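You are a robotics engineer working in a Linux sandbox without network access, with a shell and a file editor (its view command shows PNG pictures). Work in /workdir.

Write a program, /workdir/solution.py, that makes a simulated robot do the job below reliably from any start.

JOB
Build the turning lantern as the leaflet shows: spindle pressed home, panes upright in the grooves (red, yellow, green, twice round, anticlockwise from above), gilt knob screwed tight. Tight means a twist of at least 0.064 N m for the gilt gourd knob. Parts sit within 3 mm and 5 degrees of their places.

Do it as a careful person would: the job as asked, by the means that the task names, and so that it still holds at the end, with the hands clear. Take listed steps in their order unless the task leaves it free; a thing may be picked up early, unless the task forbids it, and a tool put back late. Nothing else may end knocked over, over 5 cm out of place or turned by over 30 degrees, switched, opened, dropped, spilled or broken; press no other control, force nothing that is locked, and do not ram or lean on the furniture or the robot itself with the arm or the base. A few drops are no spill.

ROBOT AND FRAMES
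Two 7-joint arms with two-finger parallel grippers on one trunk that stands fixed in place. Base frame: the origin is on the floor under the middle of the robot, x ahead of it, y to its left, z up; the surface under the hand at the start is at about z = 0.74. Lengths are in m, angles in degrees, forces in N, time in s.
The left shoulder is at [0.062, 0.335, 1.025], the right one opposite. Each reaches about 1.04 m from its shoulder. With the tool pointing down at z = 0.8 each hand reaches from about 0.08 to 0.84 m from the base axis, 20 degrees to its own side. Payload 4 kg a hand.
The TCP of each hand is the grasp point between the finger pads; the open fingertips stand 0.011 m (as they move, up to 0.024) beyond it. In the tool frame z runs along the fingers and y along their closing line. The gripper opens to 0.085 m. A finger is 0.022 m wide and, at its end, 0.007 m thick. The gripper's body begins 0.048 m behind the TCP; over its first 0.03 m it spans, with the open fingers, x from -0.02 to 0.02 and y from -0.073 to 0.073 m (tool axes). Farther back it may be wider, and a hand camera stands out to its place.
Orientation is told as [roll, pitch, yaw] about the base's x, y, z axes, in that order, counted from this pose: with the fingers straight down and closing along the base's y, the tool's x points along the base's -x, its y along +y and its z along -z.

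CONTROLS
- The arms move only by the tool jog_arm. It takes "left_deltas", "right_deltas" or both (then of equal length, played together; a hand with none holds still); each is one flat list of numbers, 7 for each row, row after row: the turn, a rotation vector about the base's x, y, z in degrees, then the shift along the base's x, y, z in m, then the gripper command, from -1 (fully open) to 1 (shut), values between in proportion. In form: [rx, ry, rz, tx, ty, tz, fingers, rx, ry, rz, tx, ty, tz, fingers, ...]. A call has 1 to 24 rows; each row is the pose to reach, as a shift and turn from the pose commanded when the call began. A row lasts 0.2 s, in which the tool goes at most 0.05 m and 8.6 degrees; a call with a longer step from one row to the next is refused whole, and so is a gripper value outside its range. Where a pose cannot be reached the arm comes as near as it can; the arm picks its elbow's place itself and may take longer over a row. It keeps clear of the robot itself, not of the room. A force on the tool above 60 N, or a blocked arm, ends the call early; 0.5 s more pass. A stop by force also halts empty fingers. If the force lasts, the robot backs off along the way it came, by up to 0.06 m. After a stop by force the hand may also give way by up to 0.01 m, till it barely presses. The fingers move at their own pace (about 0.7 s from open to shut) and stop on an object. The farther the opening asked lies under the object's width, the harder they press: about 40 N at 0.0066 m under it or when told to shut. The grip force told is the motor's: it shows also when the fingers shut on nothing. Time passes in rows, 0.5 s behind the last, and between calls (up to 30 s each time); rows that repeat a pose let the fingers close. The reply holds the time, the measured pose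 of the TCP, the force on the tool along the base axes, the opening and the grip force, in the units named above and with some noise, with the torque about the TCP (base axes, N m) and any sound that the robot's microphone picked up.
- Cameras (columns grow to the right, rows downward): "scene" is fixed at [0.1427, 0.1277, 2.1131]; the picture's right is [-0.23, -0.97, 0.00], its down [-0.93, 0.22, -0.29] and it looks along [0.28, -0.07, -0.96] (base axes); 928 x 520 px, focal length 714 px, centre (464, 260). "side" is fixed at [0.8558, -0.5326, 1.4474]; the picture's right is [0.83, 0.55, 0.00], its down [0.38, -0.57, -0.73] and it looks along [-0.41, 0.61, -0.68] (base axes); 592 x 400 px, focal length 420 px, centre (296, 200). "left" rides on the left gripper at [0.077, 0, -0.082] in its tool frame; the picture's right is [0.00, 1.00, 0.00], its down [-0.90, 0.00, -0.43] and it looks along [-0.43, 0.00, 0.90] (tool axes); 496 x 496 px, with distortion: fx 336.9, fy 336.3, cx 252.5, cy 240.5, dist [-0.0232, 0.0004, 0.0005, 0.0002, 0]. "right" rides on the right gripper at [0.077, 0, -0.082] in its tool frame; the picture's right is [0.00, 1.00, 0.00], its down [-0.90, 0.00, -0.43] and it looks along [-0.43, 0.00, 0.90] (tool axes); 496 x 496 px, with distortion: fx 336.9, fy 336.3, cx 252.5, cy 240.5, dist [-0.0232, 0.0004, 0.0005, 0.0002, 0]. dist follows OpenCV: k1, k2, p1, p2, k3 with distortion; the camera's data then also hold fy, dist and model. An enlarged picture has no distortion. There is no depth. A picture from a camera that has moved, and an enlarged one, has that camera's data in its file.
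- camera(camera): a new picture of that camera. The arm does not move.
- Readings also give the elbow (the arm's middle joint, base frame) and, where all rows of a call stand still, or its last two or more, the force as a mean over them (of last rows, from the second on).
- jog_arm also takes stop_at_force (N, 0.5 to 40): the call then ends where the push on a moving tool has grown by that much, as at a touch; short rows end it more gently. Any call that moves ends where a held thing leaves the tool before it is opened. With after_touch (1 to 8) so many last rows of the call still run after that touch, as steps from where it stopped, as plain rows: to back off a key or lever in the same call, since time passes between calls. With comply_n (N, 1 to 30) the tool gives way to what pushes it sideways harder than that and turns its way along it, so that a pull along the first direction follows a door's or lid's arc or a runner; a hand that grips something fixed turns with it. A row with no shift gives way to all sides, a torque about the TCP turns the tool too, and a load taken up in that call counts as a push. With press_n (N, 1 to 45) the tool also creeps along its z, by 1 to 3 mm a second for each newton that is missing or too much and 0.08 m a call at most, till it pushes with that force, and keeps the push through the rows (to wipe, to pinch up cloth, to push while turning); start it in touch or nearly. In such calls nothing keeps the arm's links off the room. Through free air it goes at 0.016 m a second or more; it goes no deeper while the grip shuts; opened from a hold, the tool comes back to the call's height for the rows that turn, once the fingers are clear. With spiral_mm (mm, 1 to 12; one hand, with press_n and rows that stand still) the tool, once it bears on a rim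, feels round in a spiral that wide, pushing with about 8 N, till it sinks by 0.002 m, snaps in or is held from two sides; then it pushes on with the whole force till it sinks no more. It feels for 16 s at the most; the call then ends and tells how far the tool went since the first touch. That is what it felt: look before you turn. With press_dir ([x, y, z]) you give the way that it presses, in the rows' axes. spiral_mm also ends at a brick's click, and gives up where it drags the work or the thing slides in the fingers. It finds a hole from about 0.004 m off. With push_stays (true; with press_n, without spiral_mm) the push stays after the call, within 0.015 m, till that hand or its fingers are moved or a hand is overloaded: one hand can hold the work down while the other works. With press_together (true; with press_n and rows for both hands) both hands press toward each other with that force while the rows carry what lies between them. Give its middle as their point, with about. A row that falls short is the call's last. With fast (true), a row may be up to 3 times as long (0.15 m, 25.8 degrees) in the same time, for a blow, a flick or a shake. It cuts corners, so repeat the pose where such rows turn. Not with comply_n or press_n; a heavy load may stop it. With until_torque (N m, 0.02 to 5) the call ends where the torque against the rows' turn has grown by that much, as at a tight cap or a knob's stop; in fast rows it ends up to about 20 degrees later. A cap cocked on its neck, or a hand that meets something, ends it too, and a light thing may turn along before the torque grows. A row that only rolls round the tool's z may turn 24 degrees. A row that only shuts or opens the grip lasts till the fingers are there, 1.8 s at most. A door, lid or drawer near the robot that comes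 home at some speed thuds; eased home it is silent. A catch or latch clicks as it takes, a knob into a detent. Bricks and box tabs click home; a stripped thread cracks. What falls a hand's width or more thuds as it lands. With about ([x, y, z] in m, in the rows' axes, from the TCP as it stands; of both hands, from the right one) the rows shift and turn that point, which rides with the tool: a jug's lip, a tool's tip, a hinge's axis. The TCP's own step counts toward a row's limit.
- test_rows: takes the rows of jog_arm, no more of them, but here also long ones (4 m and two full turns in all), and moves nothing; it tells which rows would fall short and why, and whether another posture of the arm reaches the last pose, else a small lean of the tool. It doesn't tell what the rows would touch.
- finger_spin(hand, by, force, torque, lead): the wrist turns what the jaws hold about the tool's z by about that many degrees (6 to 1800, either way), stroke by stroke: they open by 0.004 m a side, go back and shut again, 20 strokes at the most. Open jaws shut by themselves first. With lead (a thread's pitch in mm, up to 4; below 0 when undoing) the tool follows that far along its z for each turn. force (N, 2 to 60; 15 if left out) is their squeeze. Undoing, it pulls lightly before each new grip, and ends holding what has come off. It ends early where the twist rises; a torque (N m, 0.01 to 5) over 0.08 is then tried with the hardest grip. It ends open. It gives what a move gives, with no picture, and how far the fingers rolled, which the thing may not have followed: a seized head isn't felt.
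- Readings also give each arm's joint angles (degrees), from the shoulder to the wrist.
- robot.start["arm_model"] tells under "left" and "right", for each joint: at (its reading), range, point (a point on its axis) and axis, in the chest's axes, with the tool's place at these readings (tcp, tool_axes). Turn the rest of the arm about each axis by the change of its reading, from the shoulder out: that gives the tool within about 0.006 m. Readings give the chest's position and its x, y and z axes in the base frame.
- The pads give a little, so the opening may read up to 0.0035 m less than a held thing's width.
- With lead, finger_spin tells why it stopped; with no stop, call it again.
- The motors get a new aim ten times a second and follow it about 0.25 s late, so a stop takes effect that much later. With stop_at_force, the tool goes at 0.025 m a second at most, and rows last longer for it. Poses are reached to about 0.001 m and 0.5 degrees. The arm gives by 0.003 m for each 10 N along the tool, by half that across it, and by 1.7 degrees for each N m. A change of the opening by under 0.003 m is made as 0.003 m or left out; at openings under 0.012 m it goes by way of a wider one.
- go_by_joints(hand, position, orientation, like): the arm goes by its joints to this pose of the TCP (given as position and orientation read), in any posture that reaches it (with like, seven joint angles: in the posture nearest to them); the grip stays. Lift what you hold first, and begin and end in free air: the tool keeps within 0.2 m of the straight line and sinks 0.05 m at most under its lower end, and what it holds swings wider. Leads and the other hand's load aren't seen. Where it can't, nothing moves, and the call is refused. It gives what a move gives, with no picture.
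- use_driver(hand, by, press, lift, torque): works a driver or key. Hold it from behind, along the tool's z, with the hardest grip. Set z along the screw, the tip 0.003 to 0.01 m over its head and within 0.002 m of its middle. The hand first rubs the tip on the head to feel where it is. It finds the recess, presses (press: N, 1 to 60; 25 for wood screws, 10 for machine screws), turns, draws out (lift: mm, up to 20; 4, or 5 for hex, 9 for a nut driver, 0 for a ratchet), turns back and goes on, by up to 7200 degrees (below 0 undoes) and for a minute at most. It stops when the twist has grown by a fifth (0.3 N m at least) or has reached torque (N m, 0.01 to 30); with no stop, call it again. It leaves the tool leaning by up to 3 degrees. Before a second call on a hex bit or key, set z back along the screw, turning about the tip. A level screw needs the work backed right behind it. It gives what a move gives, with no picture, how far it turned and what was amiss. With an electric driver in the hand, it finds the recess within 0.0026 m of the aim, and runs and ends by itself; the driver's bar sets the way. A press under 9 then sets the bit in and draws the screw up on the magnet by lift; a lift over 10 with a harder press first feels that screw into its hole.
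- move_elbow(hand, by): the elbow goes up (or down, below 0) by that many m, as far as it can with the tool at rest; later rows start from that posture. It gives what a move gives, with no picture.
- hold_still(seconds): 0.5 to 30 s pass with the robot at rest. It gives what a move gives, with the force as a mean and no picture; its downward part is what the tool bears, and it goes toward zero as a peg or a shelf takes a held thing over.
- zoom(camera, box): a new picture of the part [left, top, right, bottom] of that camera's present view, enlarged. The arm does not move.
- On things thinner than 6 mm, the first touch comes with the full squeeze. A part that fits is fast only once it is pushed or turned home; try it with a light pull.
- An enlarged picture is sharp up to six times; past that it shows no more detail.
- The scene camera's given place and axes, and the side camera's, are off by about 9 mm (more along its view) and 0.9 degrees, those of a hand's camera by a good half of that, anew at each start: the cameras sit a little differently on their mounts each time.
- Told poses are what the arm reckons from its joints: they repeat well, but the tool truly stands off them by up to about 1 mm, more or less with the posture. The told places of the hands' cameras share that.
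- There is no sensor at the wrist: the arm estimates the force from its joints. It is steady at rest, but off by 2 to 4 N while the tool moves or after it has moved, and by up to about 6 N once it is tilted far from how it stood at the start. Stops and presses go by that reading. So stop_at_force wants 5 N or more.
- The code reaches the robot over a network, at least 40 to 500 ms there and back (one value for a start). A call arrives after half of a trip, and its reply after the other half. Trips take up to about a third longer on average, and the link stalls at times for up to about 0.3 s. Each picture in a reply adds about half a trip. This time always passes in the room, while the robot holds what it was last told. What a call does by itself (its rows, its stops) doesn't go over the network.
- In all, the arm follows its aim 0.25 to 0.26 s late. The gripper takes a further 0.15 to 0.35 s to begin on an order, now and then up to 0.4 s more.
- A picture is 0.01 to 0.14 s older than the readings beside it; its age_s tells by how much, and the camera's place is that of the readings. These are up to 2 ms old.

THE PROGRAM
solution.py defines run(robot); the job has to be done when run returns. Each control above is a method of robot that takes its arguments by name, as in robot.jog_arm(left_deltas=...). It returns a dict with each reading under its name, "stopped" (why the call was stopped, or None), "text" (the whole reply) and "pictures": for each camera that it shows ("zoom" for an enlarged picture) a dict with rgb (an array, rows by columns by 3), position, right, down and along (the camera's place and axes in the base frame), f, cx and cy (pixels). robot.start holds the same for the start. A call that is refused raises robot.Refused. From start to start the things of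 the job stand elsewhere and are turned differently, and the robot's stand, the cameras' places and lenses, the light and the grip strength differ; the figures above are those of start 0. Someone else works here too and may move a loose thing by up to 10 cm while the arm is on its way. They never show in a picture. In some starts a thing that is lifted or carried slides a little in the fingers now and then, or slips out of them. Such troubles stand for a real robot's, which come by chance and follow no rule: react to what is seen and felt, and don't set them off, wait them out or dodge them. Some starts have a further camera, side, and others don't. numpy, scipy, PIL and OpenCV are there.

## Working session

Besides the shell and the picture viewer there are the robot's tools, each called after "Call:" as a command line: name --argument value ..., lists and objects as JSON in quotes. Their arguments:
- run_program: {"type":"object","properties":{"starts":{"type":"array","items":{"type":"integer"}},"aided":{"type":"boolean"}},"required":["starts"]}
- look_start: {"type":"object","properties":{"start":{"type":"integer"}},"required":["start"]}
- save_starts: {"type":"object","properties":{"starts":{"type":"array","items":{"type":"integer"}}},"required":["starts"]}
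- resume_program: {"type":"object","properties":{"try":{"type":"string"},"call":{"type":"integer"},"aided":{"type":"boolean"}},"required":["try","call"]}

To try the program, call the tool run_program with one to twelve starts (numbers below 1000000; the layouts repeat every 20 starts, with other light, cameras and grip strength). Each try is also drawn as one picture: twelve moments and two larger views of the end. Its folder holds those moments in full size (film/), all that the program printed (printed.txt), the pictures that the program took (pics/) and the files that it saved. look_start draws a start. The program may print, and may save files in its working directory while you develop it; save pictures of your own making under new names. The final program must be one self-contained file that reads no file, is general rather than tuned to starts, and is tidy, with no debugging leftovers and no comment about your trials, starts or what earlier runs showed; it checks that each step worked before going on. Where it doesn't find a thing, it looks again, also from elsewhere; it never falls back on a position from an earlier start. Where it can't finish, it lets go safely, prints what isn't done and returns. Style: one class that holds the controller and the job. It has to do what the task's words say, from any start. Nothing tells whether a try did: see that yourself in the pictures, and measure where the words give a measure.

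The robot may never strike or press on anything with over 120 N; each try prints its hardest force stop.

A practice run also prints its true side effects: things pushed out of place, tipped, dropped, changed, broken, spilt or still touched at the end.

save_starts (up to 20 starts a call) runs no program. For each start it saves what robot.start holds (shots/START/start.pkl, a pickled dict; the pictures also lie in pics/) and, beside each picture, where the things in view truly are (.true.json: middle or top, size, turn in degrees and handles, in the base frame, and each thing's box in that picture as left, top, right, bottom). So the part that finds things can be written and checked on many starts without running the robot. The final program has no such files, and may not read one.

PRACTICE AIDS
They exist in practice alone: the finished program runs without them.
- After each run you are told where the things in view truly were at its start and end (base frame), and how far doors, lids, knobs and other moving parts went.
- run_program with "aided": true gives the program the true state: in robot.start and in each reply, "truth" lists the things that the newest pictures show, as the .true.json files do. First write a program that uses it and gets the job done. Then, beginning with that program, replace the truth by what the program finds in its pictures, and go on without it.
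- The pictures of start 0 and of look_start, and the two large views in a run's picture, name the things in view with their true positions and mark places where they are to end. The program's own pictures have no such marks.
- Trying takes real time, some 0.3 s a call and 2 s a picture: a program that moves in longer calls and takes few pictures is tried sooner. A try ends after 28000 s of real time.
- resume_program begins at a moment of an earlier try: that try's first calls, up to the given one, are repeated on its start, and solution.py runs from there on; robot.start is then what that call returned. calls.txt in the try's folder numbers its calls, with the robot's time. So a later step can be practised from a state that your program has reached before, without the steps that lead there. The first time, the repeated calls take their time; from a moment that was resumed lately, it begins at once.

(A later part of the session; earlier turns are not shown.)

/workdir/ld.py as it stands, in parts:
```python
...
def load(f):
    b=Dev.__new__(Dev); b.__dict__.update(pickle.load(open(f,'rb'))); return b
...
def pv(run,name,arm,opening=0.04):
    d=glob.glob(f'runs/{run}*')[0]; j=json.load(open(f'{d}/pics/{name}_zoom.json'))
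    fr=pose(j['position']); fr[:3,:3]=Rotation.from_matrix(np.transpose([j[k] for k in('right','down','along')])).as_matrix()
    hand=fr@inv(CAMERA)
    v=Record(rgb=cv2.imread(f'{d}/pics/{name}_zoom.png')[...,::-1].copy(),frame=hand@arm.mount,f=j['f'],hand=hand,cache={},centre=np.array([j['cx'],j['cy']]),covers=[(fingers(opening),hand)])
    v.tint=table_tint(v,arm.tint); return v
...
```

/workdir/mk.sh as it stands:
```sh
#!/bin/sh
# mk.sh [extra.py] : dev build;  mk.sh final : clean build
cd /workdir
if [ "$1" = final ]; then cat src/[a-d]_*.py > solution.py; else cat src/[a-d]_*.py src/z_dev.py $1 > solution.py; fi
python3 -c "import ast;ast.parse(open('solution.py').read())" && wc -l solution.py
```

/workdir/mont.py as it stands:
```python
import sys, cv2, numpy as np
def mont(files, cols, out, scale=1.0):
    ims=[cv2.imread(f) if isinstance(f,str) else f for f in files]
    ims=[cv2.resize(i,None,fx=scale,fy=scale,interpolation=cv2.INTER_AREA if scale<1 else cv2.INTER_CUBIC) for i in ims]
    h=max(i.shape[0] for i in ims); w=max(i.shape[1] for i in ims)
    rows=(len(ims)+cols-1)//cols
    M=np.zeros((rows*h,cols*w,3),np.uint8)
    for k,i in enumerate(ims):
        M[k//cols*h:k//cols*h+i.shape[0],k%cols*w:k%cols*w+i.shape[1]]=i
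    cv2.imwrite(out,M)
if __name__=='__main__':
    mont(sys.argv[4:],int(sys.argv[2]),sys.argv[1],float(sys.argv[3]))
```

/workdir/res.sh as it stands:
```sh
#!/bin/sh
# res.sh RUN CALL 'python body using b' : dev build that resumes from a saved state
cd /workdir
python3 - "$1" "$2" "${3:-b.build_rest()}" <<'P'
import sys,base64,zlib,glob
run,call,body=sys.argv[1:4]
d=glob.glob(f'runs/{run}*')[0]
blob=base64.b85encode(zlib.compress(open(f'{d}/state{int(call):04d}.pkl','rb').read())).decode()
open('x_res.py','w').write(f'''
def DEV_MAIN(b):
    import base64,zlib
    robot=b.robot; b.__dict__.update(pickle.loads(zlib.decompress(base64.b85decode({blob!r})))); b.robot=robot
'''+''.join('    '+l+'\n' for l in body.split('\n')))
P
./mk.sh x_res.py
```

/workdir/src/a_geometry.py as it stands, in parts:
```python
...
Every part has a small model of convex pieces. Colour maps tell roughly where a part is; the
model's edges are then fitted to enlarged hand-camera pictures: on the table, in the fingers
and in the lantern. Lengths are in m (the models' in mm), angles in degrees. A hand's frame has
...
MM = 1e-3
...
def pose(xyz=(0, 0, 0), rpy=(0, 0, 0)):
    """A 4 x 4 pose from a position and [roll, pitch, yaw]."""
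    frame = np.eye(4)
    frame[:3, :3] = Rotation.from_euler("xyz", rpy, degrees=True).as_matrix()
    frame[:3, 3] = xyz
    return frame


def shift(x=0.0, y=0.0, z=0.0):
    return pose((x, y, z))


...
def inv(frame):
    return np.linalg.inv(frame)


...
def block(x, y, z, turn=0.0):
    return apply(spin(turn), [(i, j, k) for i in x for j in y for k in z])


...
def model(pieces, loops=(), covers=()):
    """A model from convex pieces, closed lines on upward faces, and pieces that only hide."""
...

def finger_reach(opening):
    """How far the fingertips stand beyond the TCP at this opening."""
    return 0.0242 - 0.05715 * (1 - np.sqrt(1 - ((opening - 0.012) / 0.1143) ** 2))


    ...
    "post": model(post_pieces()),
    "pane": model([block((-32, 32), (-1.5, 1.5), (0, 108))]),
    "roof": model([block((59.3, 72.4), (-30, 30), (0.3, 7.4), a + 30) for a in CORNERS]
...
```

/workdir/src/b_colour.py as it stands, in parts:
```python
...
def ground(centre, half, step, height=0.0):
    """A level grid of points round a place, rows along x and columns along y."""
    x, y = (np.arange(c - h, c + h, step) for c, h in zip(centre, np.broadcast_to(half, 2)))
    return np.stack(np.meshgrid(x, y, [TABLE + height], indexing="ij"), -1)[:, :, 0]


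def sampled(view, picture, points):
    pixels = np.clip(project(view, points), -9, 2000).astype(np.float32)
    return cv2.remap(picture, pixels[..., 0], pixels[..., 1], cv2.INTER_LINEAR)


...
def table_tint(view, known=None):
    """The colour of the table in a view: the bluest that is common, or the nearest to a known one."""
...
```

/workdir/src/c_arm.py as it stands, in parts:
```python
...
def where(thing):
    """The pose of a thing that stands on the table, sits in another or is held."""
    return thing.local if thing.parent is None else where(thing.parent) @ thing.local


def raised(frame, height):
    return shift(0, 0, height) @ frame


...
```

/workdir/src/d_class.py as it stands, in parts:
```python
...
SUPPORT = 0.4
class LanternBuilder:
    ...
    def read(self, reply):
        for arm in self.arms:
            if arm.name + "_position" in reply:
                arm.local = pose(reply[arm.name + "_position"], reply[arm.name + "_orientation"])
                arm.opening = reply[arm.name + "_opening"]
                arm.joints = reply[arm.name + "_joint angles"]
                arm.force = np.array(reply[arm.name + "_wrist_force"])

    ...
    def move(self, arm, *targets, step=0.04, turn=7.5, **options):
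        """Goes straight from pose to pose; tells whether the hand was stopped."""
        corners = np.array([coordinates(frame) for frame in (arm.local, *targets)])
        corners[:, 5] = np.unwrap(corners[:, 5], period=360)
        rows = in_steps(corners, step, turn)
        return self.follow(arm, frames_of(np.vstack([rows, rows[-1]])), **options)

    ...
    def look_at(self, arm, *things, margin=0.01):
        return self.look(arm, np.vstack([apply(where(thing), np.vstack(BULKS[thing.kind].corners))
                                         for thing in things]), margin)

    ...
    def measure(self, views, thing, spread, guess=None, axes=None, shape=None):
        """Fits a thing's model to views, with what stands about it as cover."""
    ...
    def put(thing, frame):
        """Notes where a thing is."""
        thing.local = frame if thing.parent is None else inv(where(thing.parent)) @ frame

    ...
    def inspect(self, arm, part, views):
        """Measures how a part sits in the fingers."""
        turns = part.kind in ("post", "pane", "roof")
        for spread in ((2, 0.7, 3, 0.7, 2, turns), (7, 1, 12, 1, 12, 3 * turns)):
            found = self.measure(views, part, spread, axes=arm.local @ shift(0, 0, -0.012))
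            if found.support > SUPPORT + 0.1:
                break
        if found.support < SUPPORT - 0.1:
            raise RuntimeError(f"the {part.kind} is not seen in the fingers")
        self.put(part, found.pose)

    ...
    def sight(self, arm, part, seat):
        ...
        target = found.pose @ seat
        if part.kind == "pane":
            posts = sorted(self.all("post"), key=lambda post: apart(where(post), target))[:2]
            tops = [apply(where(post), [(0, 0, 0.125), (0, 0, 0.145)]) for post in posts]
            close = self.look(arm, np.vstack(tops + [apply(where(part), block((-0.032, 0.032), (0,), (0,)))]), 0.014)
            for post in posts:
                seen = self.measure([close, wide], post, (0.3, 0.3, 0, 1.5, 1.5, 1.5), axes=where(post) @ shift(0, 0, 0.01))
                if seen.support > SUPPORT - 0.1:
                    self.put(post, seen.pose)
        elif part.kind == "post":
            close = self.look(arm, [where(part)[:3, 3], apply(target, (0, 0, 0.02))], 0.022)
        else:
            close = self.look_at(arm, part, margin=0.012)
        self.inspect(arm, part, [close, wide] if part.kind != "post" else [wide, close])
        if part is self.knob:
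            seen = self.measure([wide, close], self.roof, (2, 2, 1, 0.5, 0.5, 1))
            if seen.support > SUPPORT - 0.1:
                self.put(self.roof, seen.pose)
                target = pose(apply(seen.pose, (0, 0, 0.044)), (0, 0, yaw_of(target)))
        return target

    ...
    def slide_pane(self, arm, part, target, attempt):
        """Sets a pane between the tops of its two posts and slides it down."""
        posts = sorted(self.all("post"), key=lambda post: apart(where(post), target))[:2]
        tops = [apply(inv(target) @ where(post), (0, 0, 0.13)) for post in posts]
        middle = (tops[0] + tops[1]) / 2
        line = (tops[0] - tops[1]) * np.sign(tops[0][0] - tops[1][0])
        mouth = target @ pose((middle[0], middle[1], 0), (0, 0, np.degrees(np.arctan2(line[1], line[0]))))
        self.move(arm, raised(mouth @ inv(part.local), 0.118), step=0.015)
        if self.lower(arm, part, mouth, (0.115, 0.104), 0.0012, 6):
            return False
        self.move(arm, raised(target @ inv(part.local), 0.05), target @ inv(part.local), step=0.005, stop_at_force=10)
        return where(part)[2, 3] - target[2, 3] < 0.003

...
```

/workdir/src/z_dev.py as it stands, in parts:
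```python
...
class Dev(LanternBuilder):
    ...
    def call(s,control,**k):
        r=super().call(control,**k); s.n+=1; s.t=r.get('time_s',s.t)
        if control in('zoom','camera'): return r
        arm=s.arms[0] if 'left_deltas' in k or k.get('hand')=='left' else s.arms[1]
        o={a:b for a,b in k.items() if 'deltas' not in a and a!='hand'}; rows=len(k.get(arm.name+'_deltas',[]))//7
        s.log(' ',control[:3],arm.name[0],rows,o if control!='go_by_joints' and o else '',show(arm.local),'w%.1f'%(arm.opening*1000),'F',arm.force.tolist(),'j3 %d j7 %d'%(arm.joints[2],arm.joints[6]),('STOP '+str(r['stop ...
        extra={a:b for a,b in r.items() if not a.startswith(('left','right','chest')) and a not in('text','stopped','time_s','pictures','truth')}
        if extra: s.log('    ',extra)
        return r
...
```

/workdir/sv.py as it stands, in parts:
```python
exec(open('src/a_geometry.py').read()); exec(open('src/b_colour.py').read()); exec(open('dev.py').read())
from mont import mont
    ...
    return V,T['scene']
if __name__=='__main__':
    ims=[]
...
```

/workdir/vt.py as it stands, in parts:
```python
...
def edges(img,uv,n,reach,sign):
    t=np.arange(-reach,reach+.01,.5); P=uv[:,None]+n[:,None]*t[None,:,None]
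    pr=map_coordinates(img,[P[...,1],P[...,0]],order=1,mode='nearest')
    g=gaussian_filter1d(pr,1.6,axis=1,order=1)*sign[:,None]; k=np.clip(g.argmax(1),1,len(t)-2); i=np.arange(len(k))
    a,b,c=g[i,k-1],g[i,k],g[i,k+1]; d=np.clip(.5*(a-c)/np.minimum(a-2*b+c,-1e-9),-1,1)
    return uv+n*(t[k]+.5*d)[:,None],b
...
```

View /workdir/v/m.jpg

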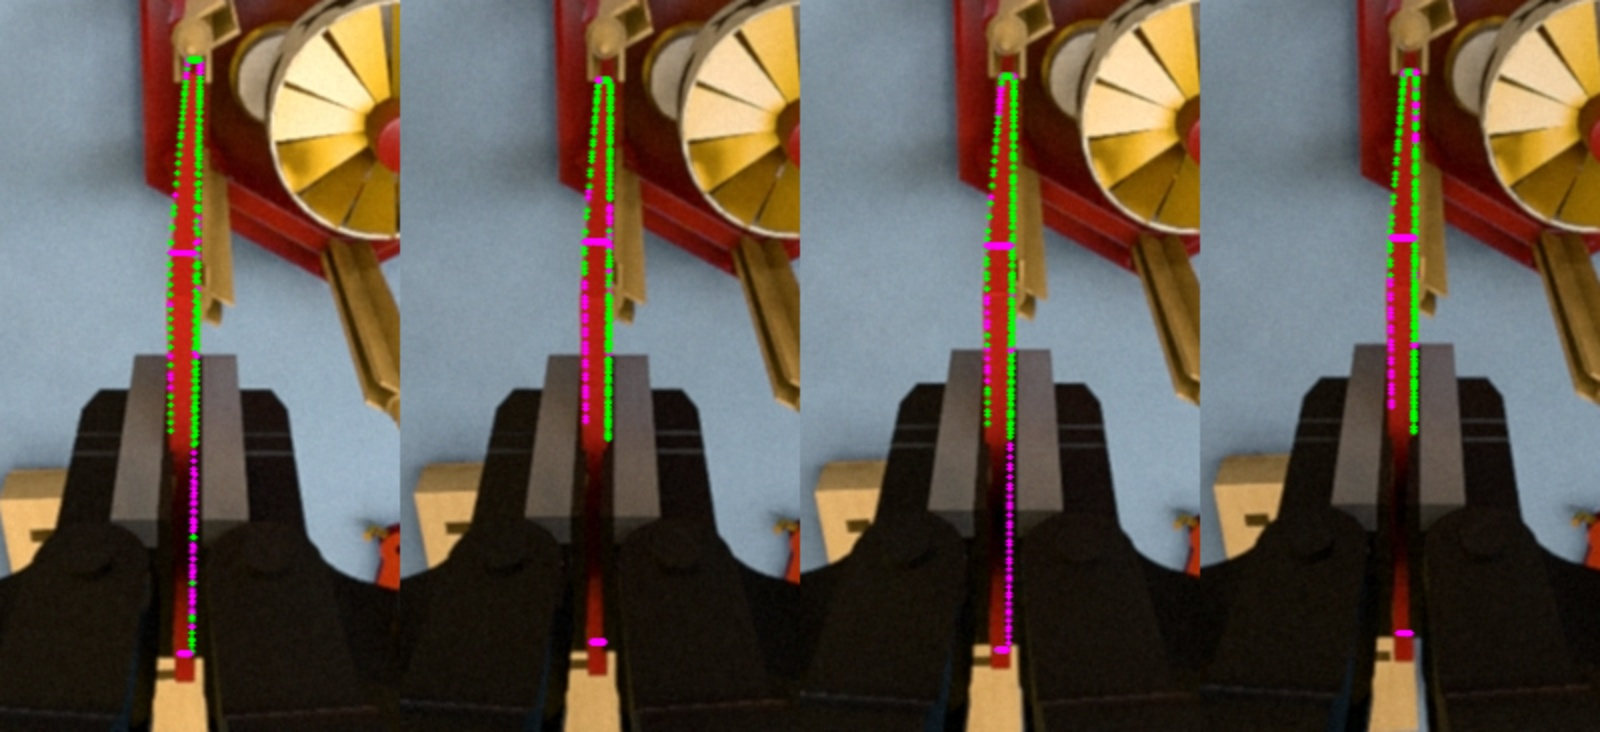

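```bash
cd /workdir && python3 - <<'E'
p='src/a_geometry.py'; s=open(p).read()
s=s.replace('''"pane": model([block((-32, 32), (-1.5, 1.5), (0, 108))]),''','''"pane": pane_model(),''')
s=s.replace('''def finger_reach(opening):''','''def pane_model():
    """A pane is mostly seen edge on, so that its short edges have to count several times."""
    shape = model([block((-31.8, 31.8), (-1.45, 1.45), (0, 108))])
    short = np.linalg.norm(shape.edges[:, 0] - shape.edges[:, 1], axis=1) < 5 * MM
    shape.edges = np.concatenate([shape.edges] + [shape.edges[short]] * 5)
    return shape


def finger_reach(opening):''')
open(p,'w').write(s)
p='src/d_class.py'; s=open(p).read()
s=s.replace('''        for spread in ((2, 0.7, 3, 0.7, 2, turns), (7, 1, 12, 1, 12, 3 * turns)):
            found = self.measure(views, part, spread, axes=arm.local @ shift(0, 0, -0.012))
            if found.support > SUPPORT + 0.1:
                break
''','''        firm, slid = (self.measure(views, part, spread, axes=arm.local @ shift(0, 0, -0.012))
                      for spread in ((1.5, 0.7, 1.2, 0.7, 1.2, turns), (5, 1, 10, 1, 6, 2 * turns)))
        found = slid if slid.support > firm.support + 0.04 else firm
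''')
s=s.replace('''                    self.put(post, seen.pose)
        elif''','''                    self.put(post, seen.pose)
            wide = self.look_at(arm, part, margin=0.006)
        elif''')
s=s.replace('''[close, wide] if part.kind != "post" else [wide, close])''','''[wide, close] if part.kind in ("post", "pane") else [close, wide])''')
s=s.replace('''        self.move(arm, raised(target @ inv(part.local), 0.05), target @ inv(part.local), step=0.005, stop_at_force=10)
        return where(part)[2, 3] - target[2, 3] < 0.003''','''        self.move(arm, *[raised(target @ inv(part.local), height) for height in (0.05, 0.0005)], step=0.006,
                  stop_at_force=10)
        return where(part)[2, 3] - target[2, 3] < 0.006''')
open(p,'w').write(s)
p='src/z_dev.py'; s=open(p).read()
s=s.replace("('left','right','chest')","('left','right','chest','stopped')").replace("str(r['stopped'])","str(r['stopped'])[10:60]")
open(p,'w').write(s)
E
./res.sh 012 199
```

```text
1337 solution.py
```

Call:
resume_program --try "012_start0" --call 199

```text
start 0: the program ran to its end; ended at 647 s after 117 calls; force stops 0; side effects: none; picture: runs/013_start0/film.png
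truly, at the start (base frame, m): lantern base middle [0.482, 0.007, 0.758], turned -93.0 degrees; battery tea light middle [0.292, -0.008, 0.757], turned -157.0 degrees; battery tea light middle [0.408, 0.17, 0.757], turned 96.0 degrees; battery tea light middle [0.311, 0.118, 0.757], turned 123.0 degrees; paper carp wheel middle [0.397, -0.214, 0.768], turned 144.0 degrees; grooved lantern post middle [0.584, 0.356, 0.818], turned -90.0 degrees; grooved lantern post middle [0.583, 0.301, 0.818], turned -90.0 degrees; grooved lantern post middle [0.583, 0.246, 0.818], turned -90.0 degrees; grooved lantern post middle [0.644, 0.356, 0.818], turned -90.0 degrees; grooved lantern post middle [0.643, 0.301, 0.818], turned -90.0 degrees; grooved lantern post middle [0.643, 0.246, 0.818], turned -90.0 degrees; red lantern pane middle [0.52, -0.246, 0.798], turned -68.0 degrees; yellow lantern pane middle [0.556, -0.335, 0.798], turned -68.0 degrees; green lantern pane middle [0.571, -0.225, 0.798], turned -68.0 degrees; red lantern pane middle [0.607, -0.314, 0.798], turned -68.0 degrees; yellow lantern pane middle [0.622, -0.205, 0.798], turned -68.0 degrees
truly, at the end (base frame, m): lantern base middle [0.483, 0.008, 0.758], turned -93.0 degrees; battery tea light middle [0.47, 0.034, 0.772], turned 170.0 degrees; battery tea light middle [0.467, -0.016, 0.772], turned 95.0 degrees; battery tea light middle [0.514, 0.006, 0.772], turned 44.0 degrees; paper carp wheel middle [0.483, 0.008, 0.829], turned 171.0 degrees; grooved lantern post middle [0.544, -0.031, 0.828], turned -33.0 degrees; grooved lantern post middle [0.418, -0.025, 0.828], turned -153.0 degrees; grooved lantern post middle [0.479, -0.064, 0.828], turned -93.0 degrees; grooved lantern post middle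 [0.487, 0.081, 0.828], turned 87.0 degrees; grooved lantern post middle [0.548, 0.041, 0.828], turned 27.0 degrees; grooved lantern post middle [0.422, 0.048, 0.829], turned 147.0 degrees; red lantern pane middle [0.548, 0.005, 0.83], turned -93.0 degrees; yellow lantern pane middle [0.519, 0.063, 0.83], turned -33.0 degrees; green lantern pane middle [0.513, -0.05, 0.83], turned 27.0 degrees; red lantern pane middle [0.419, 0.012, 0.83], turned 86.0 degrees; yellow lantern pane middle [0.447, -0.046, 0.83], turned -33.0 degrees
```

```bash
cd /workdir && cut -c1-165 runs/013_start0/printed.txt | grep -v "jog . [0-9]*  .*j7 -*[0-9]* $" | head -130
```

```text
 199  406.3 INSTALL pane
 203  419.0   fit#68 pane rack [590.5 -269.1 740.0|0.0 0.0 22.2] step [-1.0, -4.0, 0.0, 0.0, 0.0, 0.2] sup 0.61 n500 t0.4
 203  419.0   fit#69 pane rack [590.5 -269.1 740.0|0.0 0.0 22.2] step [1.4, -0.6, 0.0, 0.0, 0.0, 0.2] sup 0.61 n500 t0.2
 205  422.8   fit#70 pane [517.9 -246.7 744.0|2.2 -0.0 112.2] step [0.1, 3.8, 0.0, 2.2, -0.0, 0.0] sup 0.85 n500 t0.4
 207  427.0   jog r 8 {'stop_at_force': 9} [518.0 -246.6 850.2|0.1 -0.2 112.2] w21.6 F [0.2, -1.4, 0.6] j3 -16 j7 -89 
 211  433.9   fit#71 base [482.6 8.2 740.0|0.0 0.0 116.9] step [0.7, 0.2, 0.0, -0.0, 0.0, -0.0] sup 0.70 n500 t0.5
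 212  433.9   fit#72 post [549.7 42.0 756.0|-0.0 0.2 26.5] step [-0.1, 0.0, 0.0, -0.1, 0.4, -0.7] sup 0.73 n524 t0.4
 212  433.9   fit#73 post [545.7 -33.1 756.0|-0.3 0.0 -33.2] step [0.1, 0.1, 0.0, -0.5, 0.1, -0.3] sup 0.67 n706 t0.3
 213  433.9   fit#74 pane HELD [-0.8 -0.2 -105.8|0.2 0.3 -0.1] step [-0.4, -0.6, 0.2, 0.2, 0.3, -0.1] sup 0.71 n983 t0.5
 213  433.9   fit#75 pane HELD [-4.6 -0.2 -104.0|0.2 1.6 -0.4] step [-2.1, -0.6, 2.0, 0.2, 1.6, -0.4] sup 0.72 n1000 t0.5
 215  442.1   jog r 14 {'stop_at_force': 6} [548.2 6.0 985.4|0.1 0.0 87.1] w2.9 F [0.1, -1.1, -0.3] j3 -13 j7 -132 
 216  447.1   jog r 20 {'stop_at_force': 10} [547.1 4.7 882.4|-0.5 -0.3 87.1] w2.9 F [0.3, -0.4, 1.1] j3 -13 j7 -134 
 219  449.9   fit#76 pane [548.2 4.6 776.2|0.2 0.2 87.0] step [-0.0, -0.7, 0.6, 0.2, 0.2, -0.0] sup 0.73 n436 t0.5
 219  449.9 SEATED pane 3
 219  449.9 INSTALL pane
 221  454.4   fit#77 pane [554.5 -335.7 744.0|2.2 -0.0 112.1] step [-0.2, 0.9, 0.0, 2.2, -0.0, -0.1] sup 0.79 n500 t0.4
 223  458.6   jog r 8 {'stop_at_force': 9} [554.4 -335.1 850.0|0.2 0.1 112.1] w22.0 F [0.2, -0.8, 0.3] j3 -17 j7 -79 
 227  466.3   fit#78 base [482.9 8.2 740.0|0.0 0.0 116.8] step [-0.1, -0.3, -0.0, -0.0, 0.0, -0.1] sup 0.68 n500 t0.5
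 228  466.3   fit#79 post [487.4 83.1 756.0|-0.1 0.2 86.1] step [-0.2, 0.1, -0.0, -0.2, 0.1, -1.0] sup 0.69 n530 t0.4
 228  466.3   fit#80 post [550.1 41.9 756.0|-0.2 -0.0 26.6] step [0.0, 0.0, -0.0, -0.2, -0.3, 0.3] sup 0.68 n566 t0.2
 229  466.3   fit#81 pane HELD [-0.5 -0.1 -105.2|0.2 -0.1 0.2] step [-0.7, -0.5, 0.8, 0.2, -0.1, 0.2] sup 0.75 n948 t0.5
 229  466.3   fit#82 pane HELD [-0.5 -0.1 -105.1|0.2 -0.1 0.1] step [-0.7, -0.5, 0.9, 0.2, -0.1, 0.1] sup 0.75 n960 t0.5
 231  474.6   jog r 15 {'stop_at_force': 6} [517.9 62.4 984.5|-0.2 -0.1 146.5] w2.9 F [-0.1, -1.3, -0.2] j3 -27 j7 -84 
 232  479.7   jog r 19 {'stop_at_force': 10} [518.1 62.8 882.0|-0.3 0.3 146.5] w2.9 F [-0.7, -1.6, 3.0] j3 -26 j7 -87 
 235  482.3   fit#83 pane [518.9 63.2 776.0|0.2 -0.1 146.7] step [0.0, -0.7, 0.4, 0.2, -0.1, 0.0] sup 0.84 n450 t0.5
 235  482.3 SEATED pane 4
 235  482.3 INSTALL pane
 237  486.6   fit#84 pane [569.1 -226.0 744.0|2.2 -0.0 112.1] step [-0.0, 0.4, 0.0, 2.2, -0.0, -0.1] sup 0.84 n500 t0.4
 239  490.7   jog r 8 {'stop_at_force': 9} [569.4 -226.1 850.0|-0.2 -0.1 112.2] w22.0 F [-0.2, -1.6, 0.7] j3 -19 j7 -91 
 243  499.1   fit#85 base [483.2 8.0 740.0|0.0 0.0 116.8] step [-0.3, -0.2, 0.0, -0.0, 0.0, 0.0] sup 0.70 n500 t0.5
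 244  499.1   fit#86 post [546.4 -33.4 756.0|-0.0 -0.3 -33.3] step [0.0, -0.0, -0.0, 0.3, -0.3, -0.0] sup 0.63 n578 t0.4
 244  499.1   fit#87 post [479.0 -67.2 756.0|0.1 -0.2 -92.4] step [0.1, 0.1, 0.0, -0.0, 0.0, 0.6] sup 0.71 n577 t0.3
 245  499.1   fit#88 pane HELD [-0.2 -0.2 -105.6|0.2 0.2 0.0] step [0.2, -0.5, 0.4, 0.2, 0.2, 0.0] sup 0.74 n951 t0.5
 245  499.1   fit#89 pane HELD [-0.2 -0.2 -106.0|0.3 0.7 0.0] step [1.0, -0.6, -0.0, 0.3, 0.7, 0.0] sup 0.70 n973 t0.5
 247  507.1   jog r 14 {'stop_at_force': 6} [512.5 -50.5 984.9|-0.4 0.0 -153.4] w2.9 F [0.2, -1.3, 1.5] j3 -43 j7 -24 
 248  512.2   jog r 19 {'stop_at_force': 10} [512.4 -49.8 882.2|0.0 -0.3 -153.0] w2.9 F [-0.8, -0.5, 1.4] j3 -40 j7 -27 
 251  514.8   fit#90 pane [512.7 -49.9 777.3|0.2 -0.6 -153.1] step [-0.2, -0.0, 1.7, 0.2, -0.6, -0.2] sup 0.88 n444 t0.5
 251  514.8 SEATED pane 2
 251  514.8 INSTALL pane
 253  520.3   fit#91 pane [605.4 -314.5 744.0|2.2 0.0 112.1] step [0.3, -0.1, 0.0, 2.2, 0.0, -0.1] sup 0.83 n500 t0.3
 255  524.4   jog r 8 {'stop_at_force': 9} [605.5 -314.1 849.8|0.1 0.2 111.8] w22.0 F [-0.4, -1.2, -0.2] j3 -16 j7 -80 
 260  535.0   fit#92 base [483.3 8.0 740.0|0.0 0.0 116.7] step [-0.0, -0.2, 0.0, -0.0, -0.0, -0.1] sup 0.72 n500 t0.4
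 261  535.0   fit#93 post [420.7 49.5 756.0|-0.2 0.1 146.7] step [-0.0, -0.0, 0.0, -0.5, 0.1, -0.1] sup 0.66 n702 t0.4
 261  535.0   fit#94 post [416.2 -25.9 756.0|0.1 0.2 -154.1] step [-0.0, -0.0, -0.0, -0.1, 0.3, -1.0] sup 0.68 n525 t0.3
 262  535.0   fit#95 pane HELD [-0.2 -0.3 -105.8|0.2 0.0 -0.2] step [-0.1, -0.7, 0.2, 0.2, 0.0, -0.2] sup 0.72 n1000 t0.5
 262  535.0   fit#96 pane HELD [-0.1 -0.2 -106.4|0.2 0.6 0.0] step [0.9, -0.6, -0.4, 0.2, 0.6, 0.0] sup 0.69 n953 t0.4
 264  542.9   jog r 14 {'stop_at_force': 6} [419.1 11.2 985.0|-0.5 0.0 -92.9] w2.9 F [0.5, -0.6, 0.5] j3 -57 j7 17 
 265  547.9   jog r 19 {'stop_at_force': 10} [419.3 11.4 882.2|-0.1 -0.1 -92.9] w2.9 F [-1.6, -1.8, 0.4] j3 -52 j7 12 
 268  550.3   fit#97 pane [418.9 11.5 778.9|0.2 0.5 -93.2] step [0.2, 0.5, 3.3, 0.2, 0.5, -0.1] sup 0.75 n469 t0.4
 268  550.3 NOT-SEATED pane 0
not seated pane
 268  550.3 INSTALL pane
 270  554.6   fit#98 pane [620.6 -206.1 744.0|1.8 0.1 112.0] step [-1.3, -0.1, 0.0, 1.8, 0.1, -0.2] sup 0.80 n500 t0.3
 272  558.6   jog r 8 {'stop_at_force': 9} [620.1 -206.5 850.1|0.4 0.0 -68.0] w22.0 F [0.0, -1.6, -0.1] j3 -57 j7 67 
 276  565.8   fit#99 base [483.4 8.2 740.0|0.0 0.0 116.8] step [0.1, -0.1, 0.0, 0.0, -0.0, 0.1] sup 0.72 n500 t0.4
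 277  565.8   fit#100 post [416.3 -25.8 756.0|-0.1 -0.0 -153.6] step [-0.0, -0.0, 0.0, -0.2, -0.3, 0.4] sup 0.63 n615 t0.4
 277  565.8   fit#101 post [479.2 -66.8 756.0|-0.0 0.2 -93.5] step [-0.2, 0.1, -0.0, -0.1, 0.3, -1.1] sup 0.80 n522 t0.3
 278  565.8   fit#102 pane HELD [-0.8 -0.1 -106.0|-0.3 -0.1 179.8] step [-0.7, -0.6, 0.1, 0.3, 0.1, -0.2] sup 0.69 n981 t0.5
 278  565.8   fit#103 pane HELD [-0.9 -0.2 -106.0|-0.3 -0.1 179.5] step [-0.7, -0.8, 0.1, 0.3, 0.1, -0.5] sup 0.68 n1000 t0.5
 280  573.7   jog r 14 {'stop_at_force': 6} [449.4 -47.3 986.2|-0.1 0.0 -32.9] w2.9 F [-0.4, -1.5, 1.6] j3 -71 j7 76 
 281  578.8   jog r 20 {'stop_at_force': 10} [448.0 -45.8 882.1|-0.6 -0.1 -32.9] w2.9 F [0.1, -1.1, 2.2] j3 -65 j7 70 
 284  581.4   fit#104 pane [447.4 -46.6 776.7|-0.2 0.6 147.0] step [0.1, 0.5, 1.1, -0.3, 0.6, 0.2] sup 0.90 n438 t0.4
 284  581.4 SEATED pane 1
 284  581.4 INSTALL pane
 286  585.9   fit#105 pane [656.5 -294.6 744.0|1.9 -0.0 112.1] step [0.2, 0.1, 0.0, 1.9, -0.0, -0.1] sup 0.86 n500 t0.3
 288  590.0   jog r 8 {'stop_at_force': 9} [656.9 -295.2 849.8|-0.2 0.2 -68.0] w22.0 F [-0.5, -1.9, 1.2] j3 -56 j7 80 
 292  598.3   fit#106 base [483.1 7.7 740.0|0.0 0.0 116.8] step [-0.4, 0.4, -0.0, 0.0, 0.0, -0.0] sup 0.77 n500 t0.4
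 293  598.3   fit#107 post [420.5 48.8 756.0|-0.0 0.3 146.7] step [-0.2, 0.1, 0.0, 0.2, 0.2, -0.1] sup 0.72 n517 t0.4
 293  598.3   fit#108 post [487.6 82.7 756.0|-0.2 0.1 86.7] step [0.1, 0.1, 0.0, -0.1, -0.0, 0.6] sup 0.62 n573 t0.2
 294  598.3   fit#109 pane HELD [-0.2 -0.2 -105.7|-0.2 0.0 -180.0] step [-0.2, -0.5, 0.4, 0.2, -0.0, 0.0] sup 0.77 n973 t0.5
 294  598.3   fit#110 pane HELD [-0.2 -0.2 -105.6|-0.2 0.0 180.0] step [-0.2, -0.6, 0.4, 0.2, -0.0, -0.0] sup 0.76 n984 t0.5
 296  606.3   jog r 14 {'stop_at_force': 6} [453.7 65.5 985.4|-0.4 -0.1 -153.4] w2.9 F [-0.8, -0.5, 0.6] j3 -38 j7 -34 
 297  611.4   jog r 20 {'stop_at_force': 10} [453.5 65.1 882.2|-0.4 -0.1 -153.3] w2.9 F [-0.2, -1.2, 1.1] j3 -35 j7 -37 
 300  614.0   fit#111 pane [453.7 66.2 776.9|-0.2 0.1 26.8] step [0.1, 0.5, 1.3, -0.2, 0.1, 0.0] sup 0.77 n454 t0.5
 300  614.0 SEATED pane 5
 300  614.0 INSTALL roof
 304  624.1   fit#112 roof [390.1 329.2 740.0|0.0 0.0 49.5] step [-0.8, 0.4, 0.0, 0.0, 0.0, 1.5] sup 0.70 n500 t0.3
 306  628.4   jog l 7 {'stop_at_force': 9} [390.0 329.4 793.7|0.0 0.1 -100.7] w41.9 F [0.6, 1.0, 0.0] j3 -15 j7 -98 
 310  636.3   fit#113 base [483.3 8.2 740.0|0.0 0.0 117.1] step [0.4, -0.3, -0.0, 0.0, 0.0, 0.3] sup 0.78 n361 t0.4
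 311  636.3   fit#114 roof HELD [0.6 -0.2 -53.2|-0.1 0.2 150.2] step [0.4, -0.2, 0.2, -0.0, -0.3, 0.2] sup 0.64 n1000 t0.9
 311  636.3   fit#115 roof HELD [0.5 -0.2 -53.2|-0.1 0.3 150.2] step [0.3, -0.1, 0.2, -0.0, -0.3, 0.2] sup 0.65 n1000 t0.9
 313  643.5   jog l 12 {'stop_at_force': 7} [483.3 8.7 939.7|0.0 0.3 -93.0] w25.6 F [1.5, 0.1, 2.0] j3 -26 j7 -137 
 316  646.3   fit#116 roof [483.1 8.3 886.5|-0.4 0.1 57.3] step [-0.0, 0.2, 0.5, -0.4, 0.1, 0.2] sup 0.67 n500 t0.5
 316  646.3 SEATED roof 0
                                                                                                                                                                     
```

View /workdir/runs/013_start0/film.png

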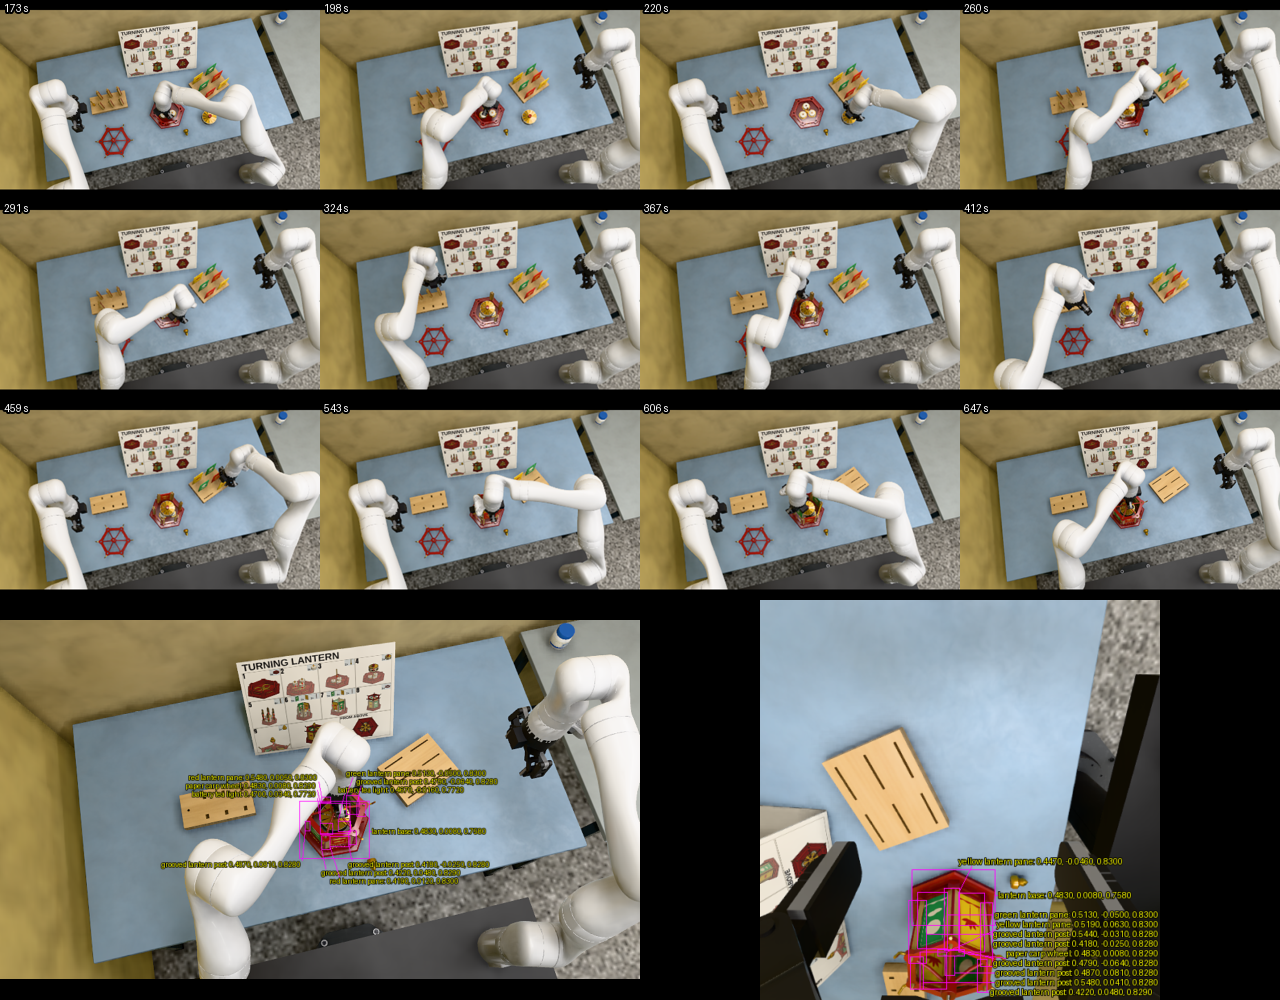

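```bash
cd /workdir && python3 mont.py v/m.jpg 3 1 runs/013_start0/fit097a.jpg runs/013_start0/fit112a.jpg runs/013_start0/fit113a.jpg runs/013_start0/fit114a.jpg runs/013_start0/fit116a.jpg runs/013_start0/fit075a.jpg
```

```text
(no output)
```

View /workdir/v/m.jpg

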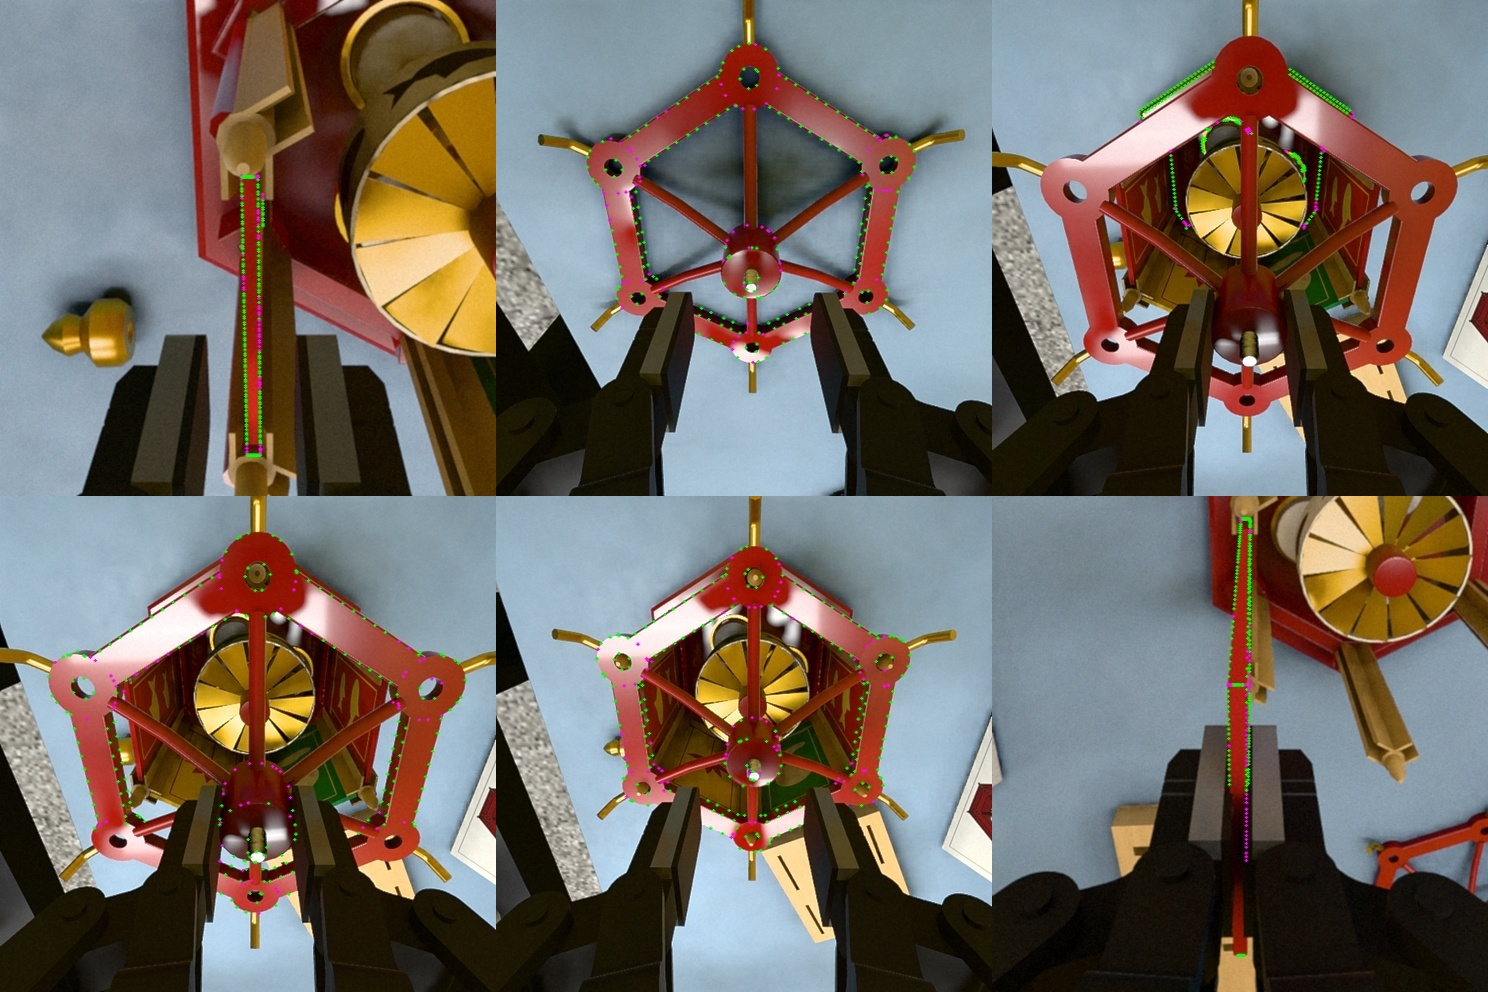

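```bash
cd /workdir && cat > lay.py <<'E'
from ld import *
def scene(k):
    st=pickle.load(open(f'shots/{k}/start.pkl','rb')); p=st['pictures']['scene']
    fr=pose(p['position']); fr[:3,:3]=Rotation.from_matrix(np.transpose([p[q] for q in('right','down','along')])).as_matrix()
    v=Record(rgb=p['rgb'],frame=fr,f=p['f'],cache={},covers=[],centre=np.array([p['cx'],p['cy']])); v.tint=table_tint(v); return v
if __name__=='__main__':
  ims=[]
  for k in range(20):
    v=scene(k); T={}
    for f in glob.glob(f'shots/{k}/pics/*.true.json'):
        j=json.load(open(f)); j=j if isinstance(j,list) else j.get('things',j)
        for t in j: T[(t['name'],tuple(t.get('middle',t.get('top'))))]=t
    g=lambda n:np.array([p for (a,p) in T if n in a])
    B=g('base')[0][:2]; L=np.array([.062,.335]); R=L*(1,-1)
    d=lambda P,S: np.linalg.norm(P[:,:2]-S,axis=1).max() if len(P) else 0
    print(k,'base',B,'dL %.3f dR %.3f'%(np.linalg.norm(B-L),np.linalg.norm(B-R)),'posts %.3f panes %.3f'%(d(g('post'),L),d(g('pane'),R)),'wheel',g('wheel')[:,:2].ravel())
    im=sampled(v,v.rgb,ground((.55,0),(.36,.5),.0028,.015))[::-1,::-1,::-1].copy(); cv2.putText(im,str(k),(4,22),0,.8,(0,0,255),2)
    for S,r in((L,.605),(R,.585)): cv2.circle(im,(int((.5-S[1])/.0028),int((.91-S[0])/.0028)),int(r/.0028),(0,255,0),1)
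    ims.append(im)
  cv2.imwrite('v/m.jpg',np.vstack([np.hstack(ims[i:i+4]) for i in range(0,20,4)]))
E
python3 lay.py
```

```text
Traceback (most recent call last):
  File "/workdir/lay.py", line 12, in <module>
    for t in j: T[(t['name'],tuple(t.get('middle',t.get('top'))))]=t
                             ~~~~~^^^^^^^^^^^^^^^^^^^^^^^^^^^^^^
TypeError: 'NoneType' object is not iterable
```

View /workdir/v/m.jpg

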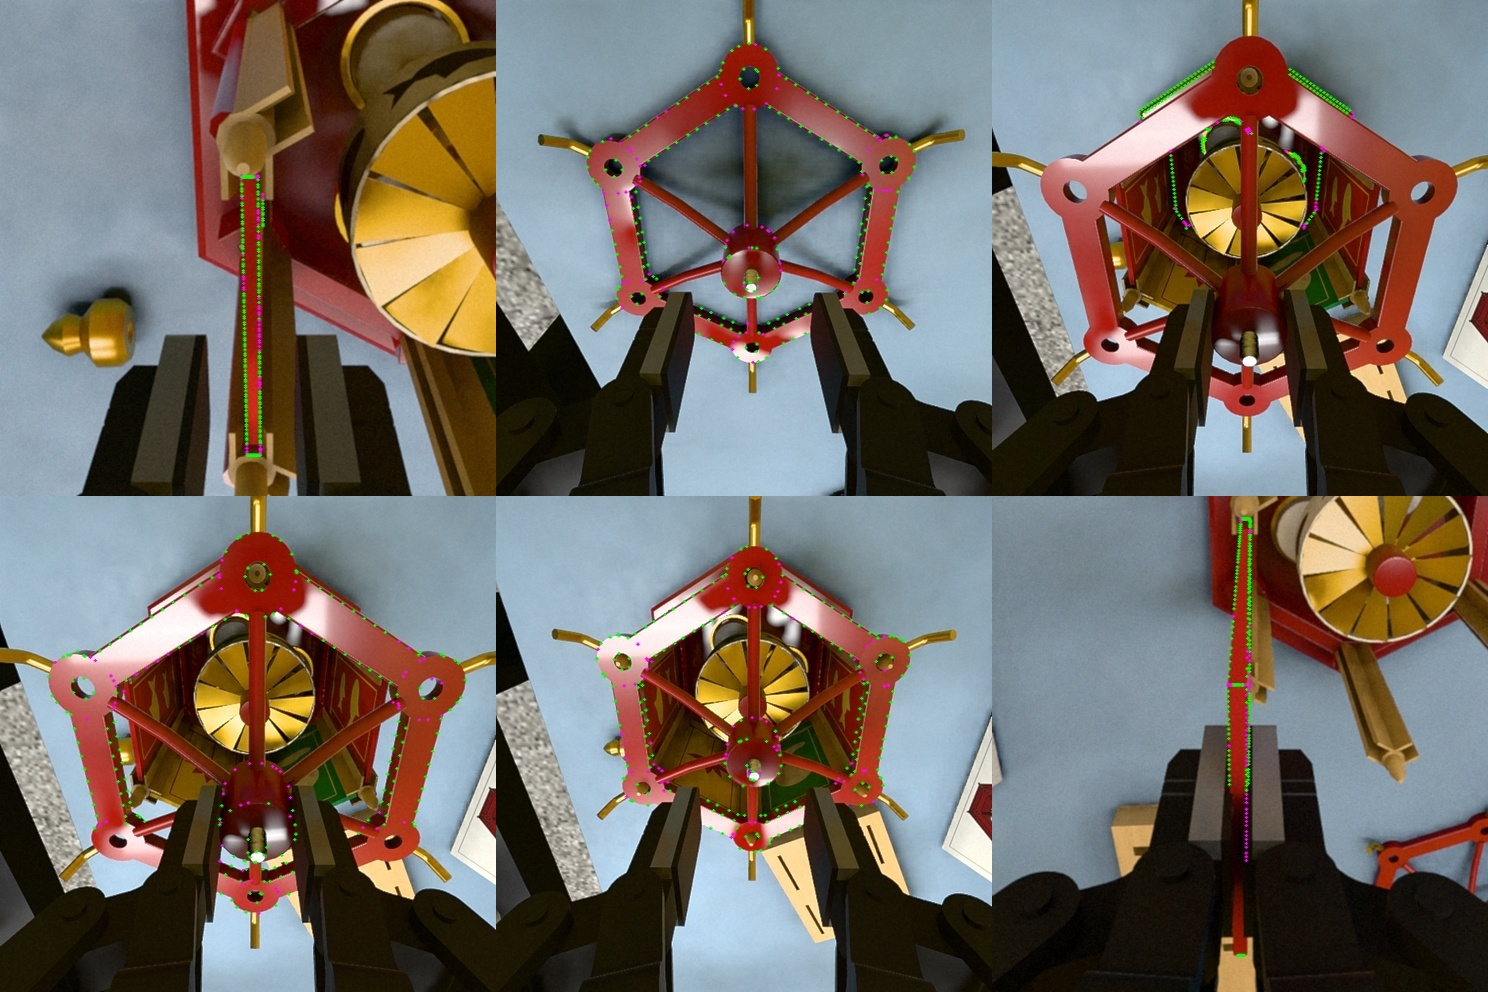

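```bash
cd /workdir && head -c 400 shots/1/pics/000_scene.true.json; echo; sed -i "s/t.get('middle',t.get('top'))/next(v for q,v in t.items() if q.startswith(('mid','cent','top','pos')))/" lay.py && python3 lay.py
```

```text
{"time_s": 0.0, "things": [{"name": "lantern base", "centre": [0.651, -0.043, 0.758], "size": [0.204, 0.177, 0.036], "yaw": 6.0, "tilt": 0, "foot_top_z": [0.74, 0.776], "box": [401, 223, 468, 318]}, {"name": "battery tea light", "centre": [0.395, -0.01, 0.757], "size": [0.036, 0.036, 0.035], "yaw": 126.0, "tilt": 0, "foot_top_z": [0.74, 0.775], "box": [498, 369, 520, 392]}, {"name": "battery tea l
0 base [0.482 0.007] dL 0.533 dR 0.542 posts 0.588 panes 0.575 wheel [ 0.397 -0.214]
1 base [ 0.651 -0.043] dL 0.700 dR 0.657 posts 0.684 panes 0.712 wheel [ 0.445 -0.348]
2 base [0.617 0.037] dL 0.630 dR 0.668 posts 0.616 panes 0.596 wheel [ 0.564 -0.127]
3 base [ 0.62  -0.031] dL 0.667 dR 0.635 posts 0.620 panes 0.607 wheel [ 0.4   -0.079]
4 base [0.504 0.05 ] dL 0.526 dR 0.586 posts 0.561 panes 0.545 wheel [ 0.375 -0.148]
5 base [ 0.654 -0.034] dL 0.698 dR 0.664 posts 0.682 panes 0.675 wheel [ 0.432 -0.173]
6 base [0.521 0.063] dL 0.534 dR 0.608 posts 0.548 panes 0.397 wheel [ 0.313 -0.001]
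7 base [ 0.466 -0.018] dL 0.536 dR 0.514 posts 0.532 panes 0.465 wheel [ 0.297 -0.253]
8 base [ 0.516 -0.05 ] dL 0.595 dR 0.536 posts 0.517 panes 0.444 wheel [ 0.288 -0.16 ]
9 base [ 0.62  -0.009] dL 0.656 dR 0.646 posts 0.647 panes 0.578 wheel [ 0.394 -0.189]
10 base [0.639 0.065] dL 0.637 dR 0.702 posts 0.652 panes 0.658 wheel [ 0.476 -0.188]
11 base [0.585 0.092] dL 0.577 dR 0.675 posts 0.557 panes 0.558 wheel [ 0.379 -0.1  ]
12 base [ 0.496 -0.063] dL 0.589 dR 0.512 posts 0.583 panes 0.528 wheel [ 0.374 -0.246]
13 base [0.622 0.133] dL 0.595 dR 0.730 posts 0.638 panes 0.618 wheel [ 0.412 -0.122]
14 base [0.603 0.15 ] dL 0.572 dR 0.727 posts 0.652 panes 0.671 wheel [ 0.465 -0.109]
15 base [ 0.458 -0.044] dL 0.548 dR 0.491 posts 0.564 panes 0.533 wheel [ 0.296 -0.206]
16 base [ 0.63 -0.03] dL 0.675 dR 0.645 posts 0.704 panes 0.668 wheel [ 0.46  -0.108]
17 base [ 0.53  -0.079] dL 0.625 dR 0.533 posts 0.546 panes 0.467 wheel [ 0.311 -0.17 ]
18 base [ 0.508 -0.088] dL 0.615 dR 0.510 posts 0.540 panes 0.541 wheel [ 0.37  -0.311]
19 base [0.599 0.039] dL 0.613 dR 0.654 posts 0.628 panes 0.650 wheel [ 0.44  -0.132]
```

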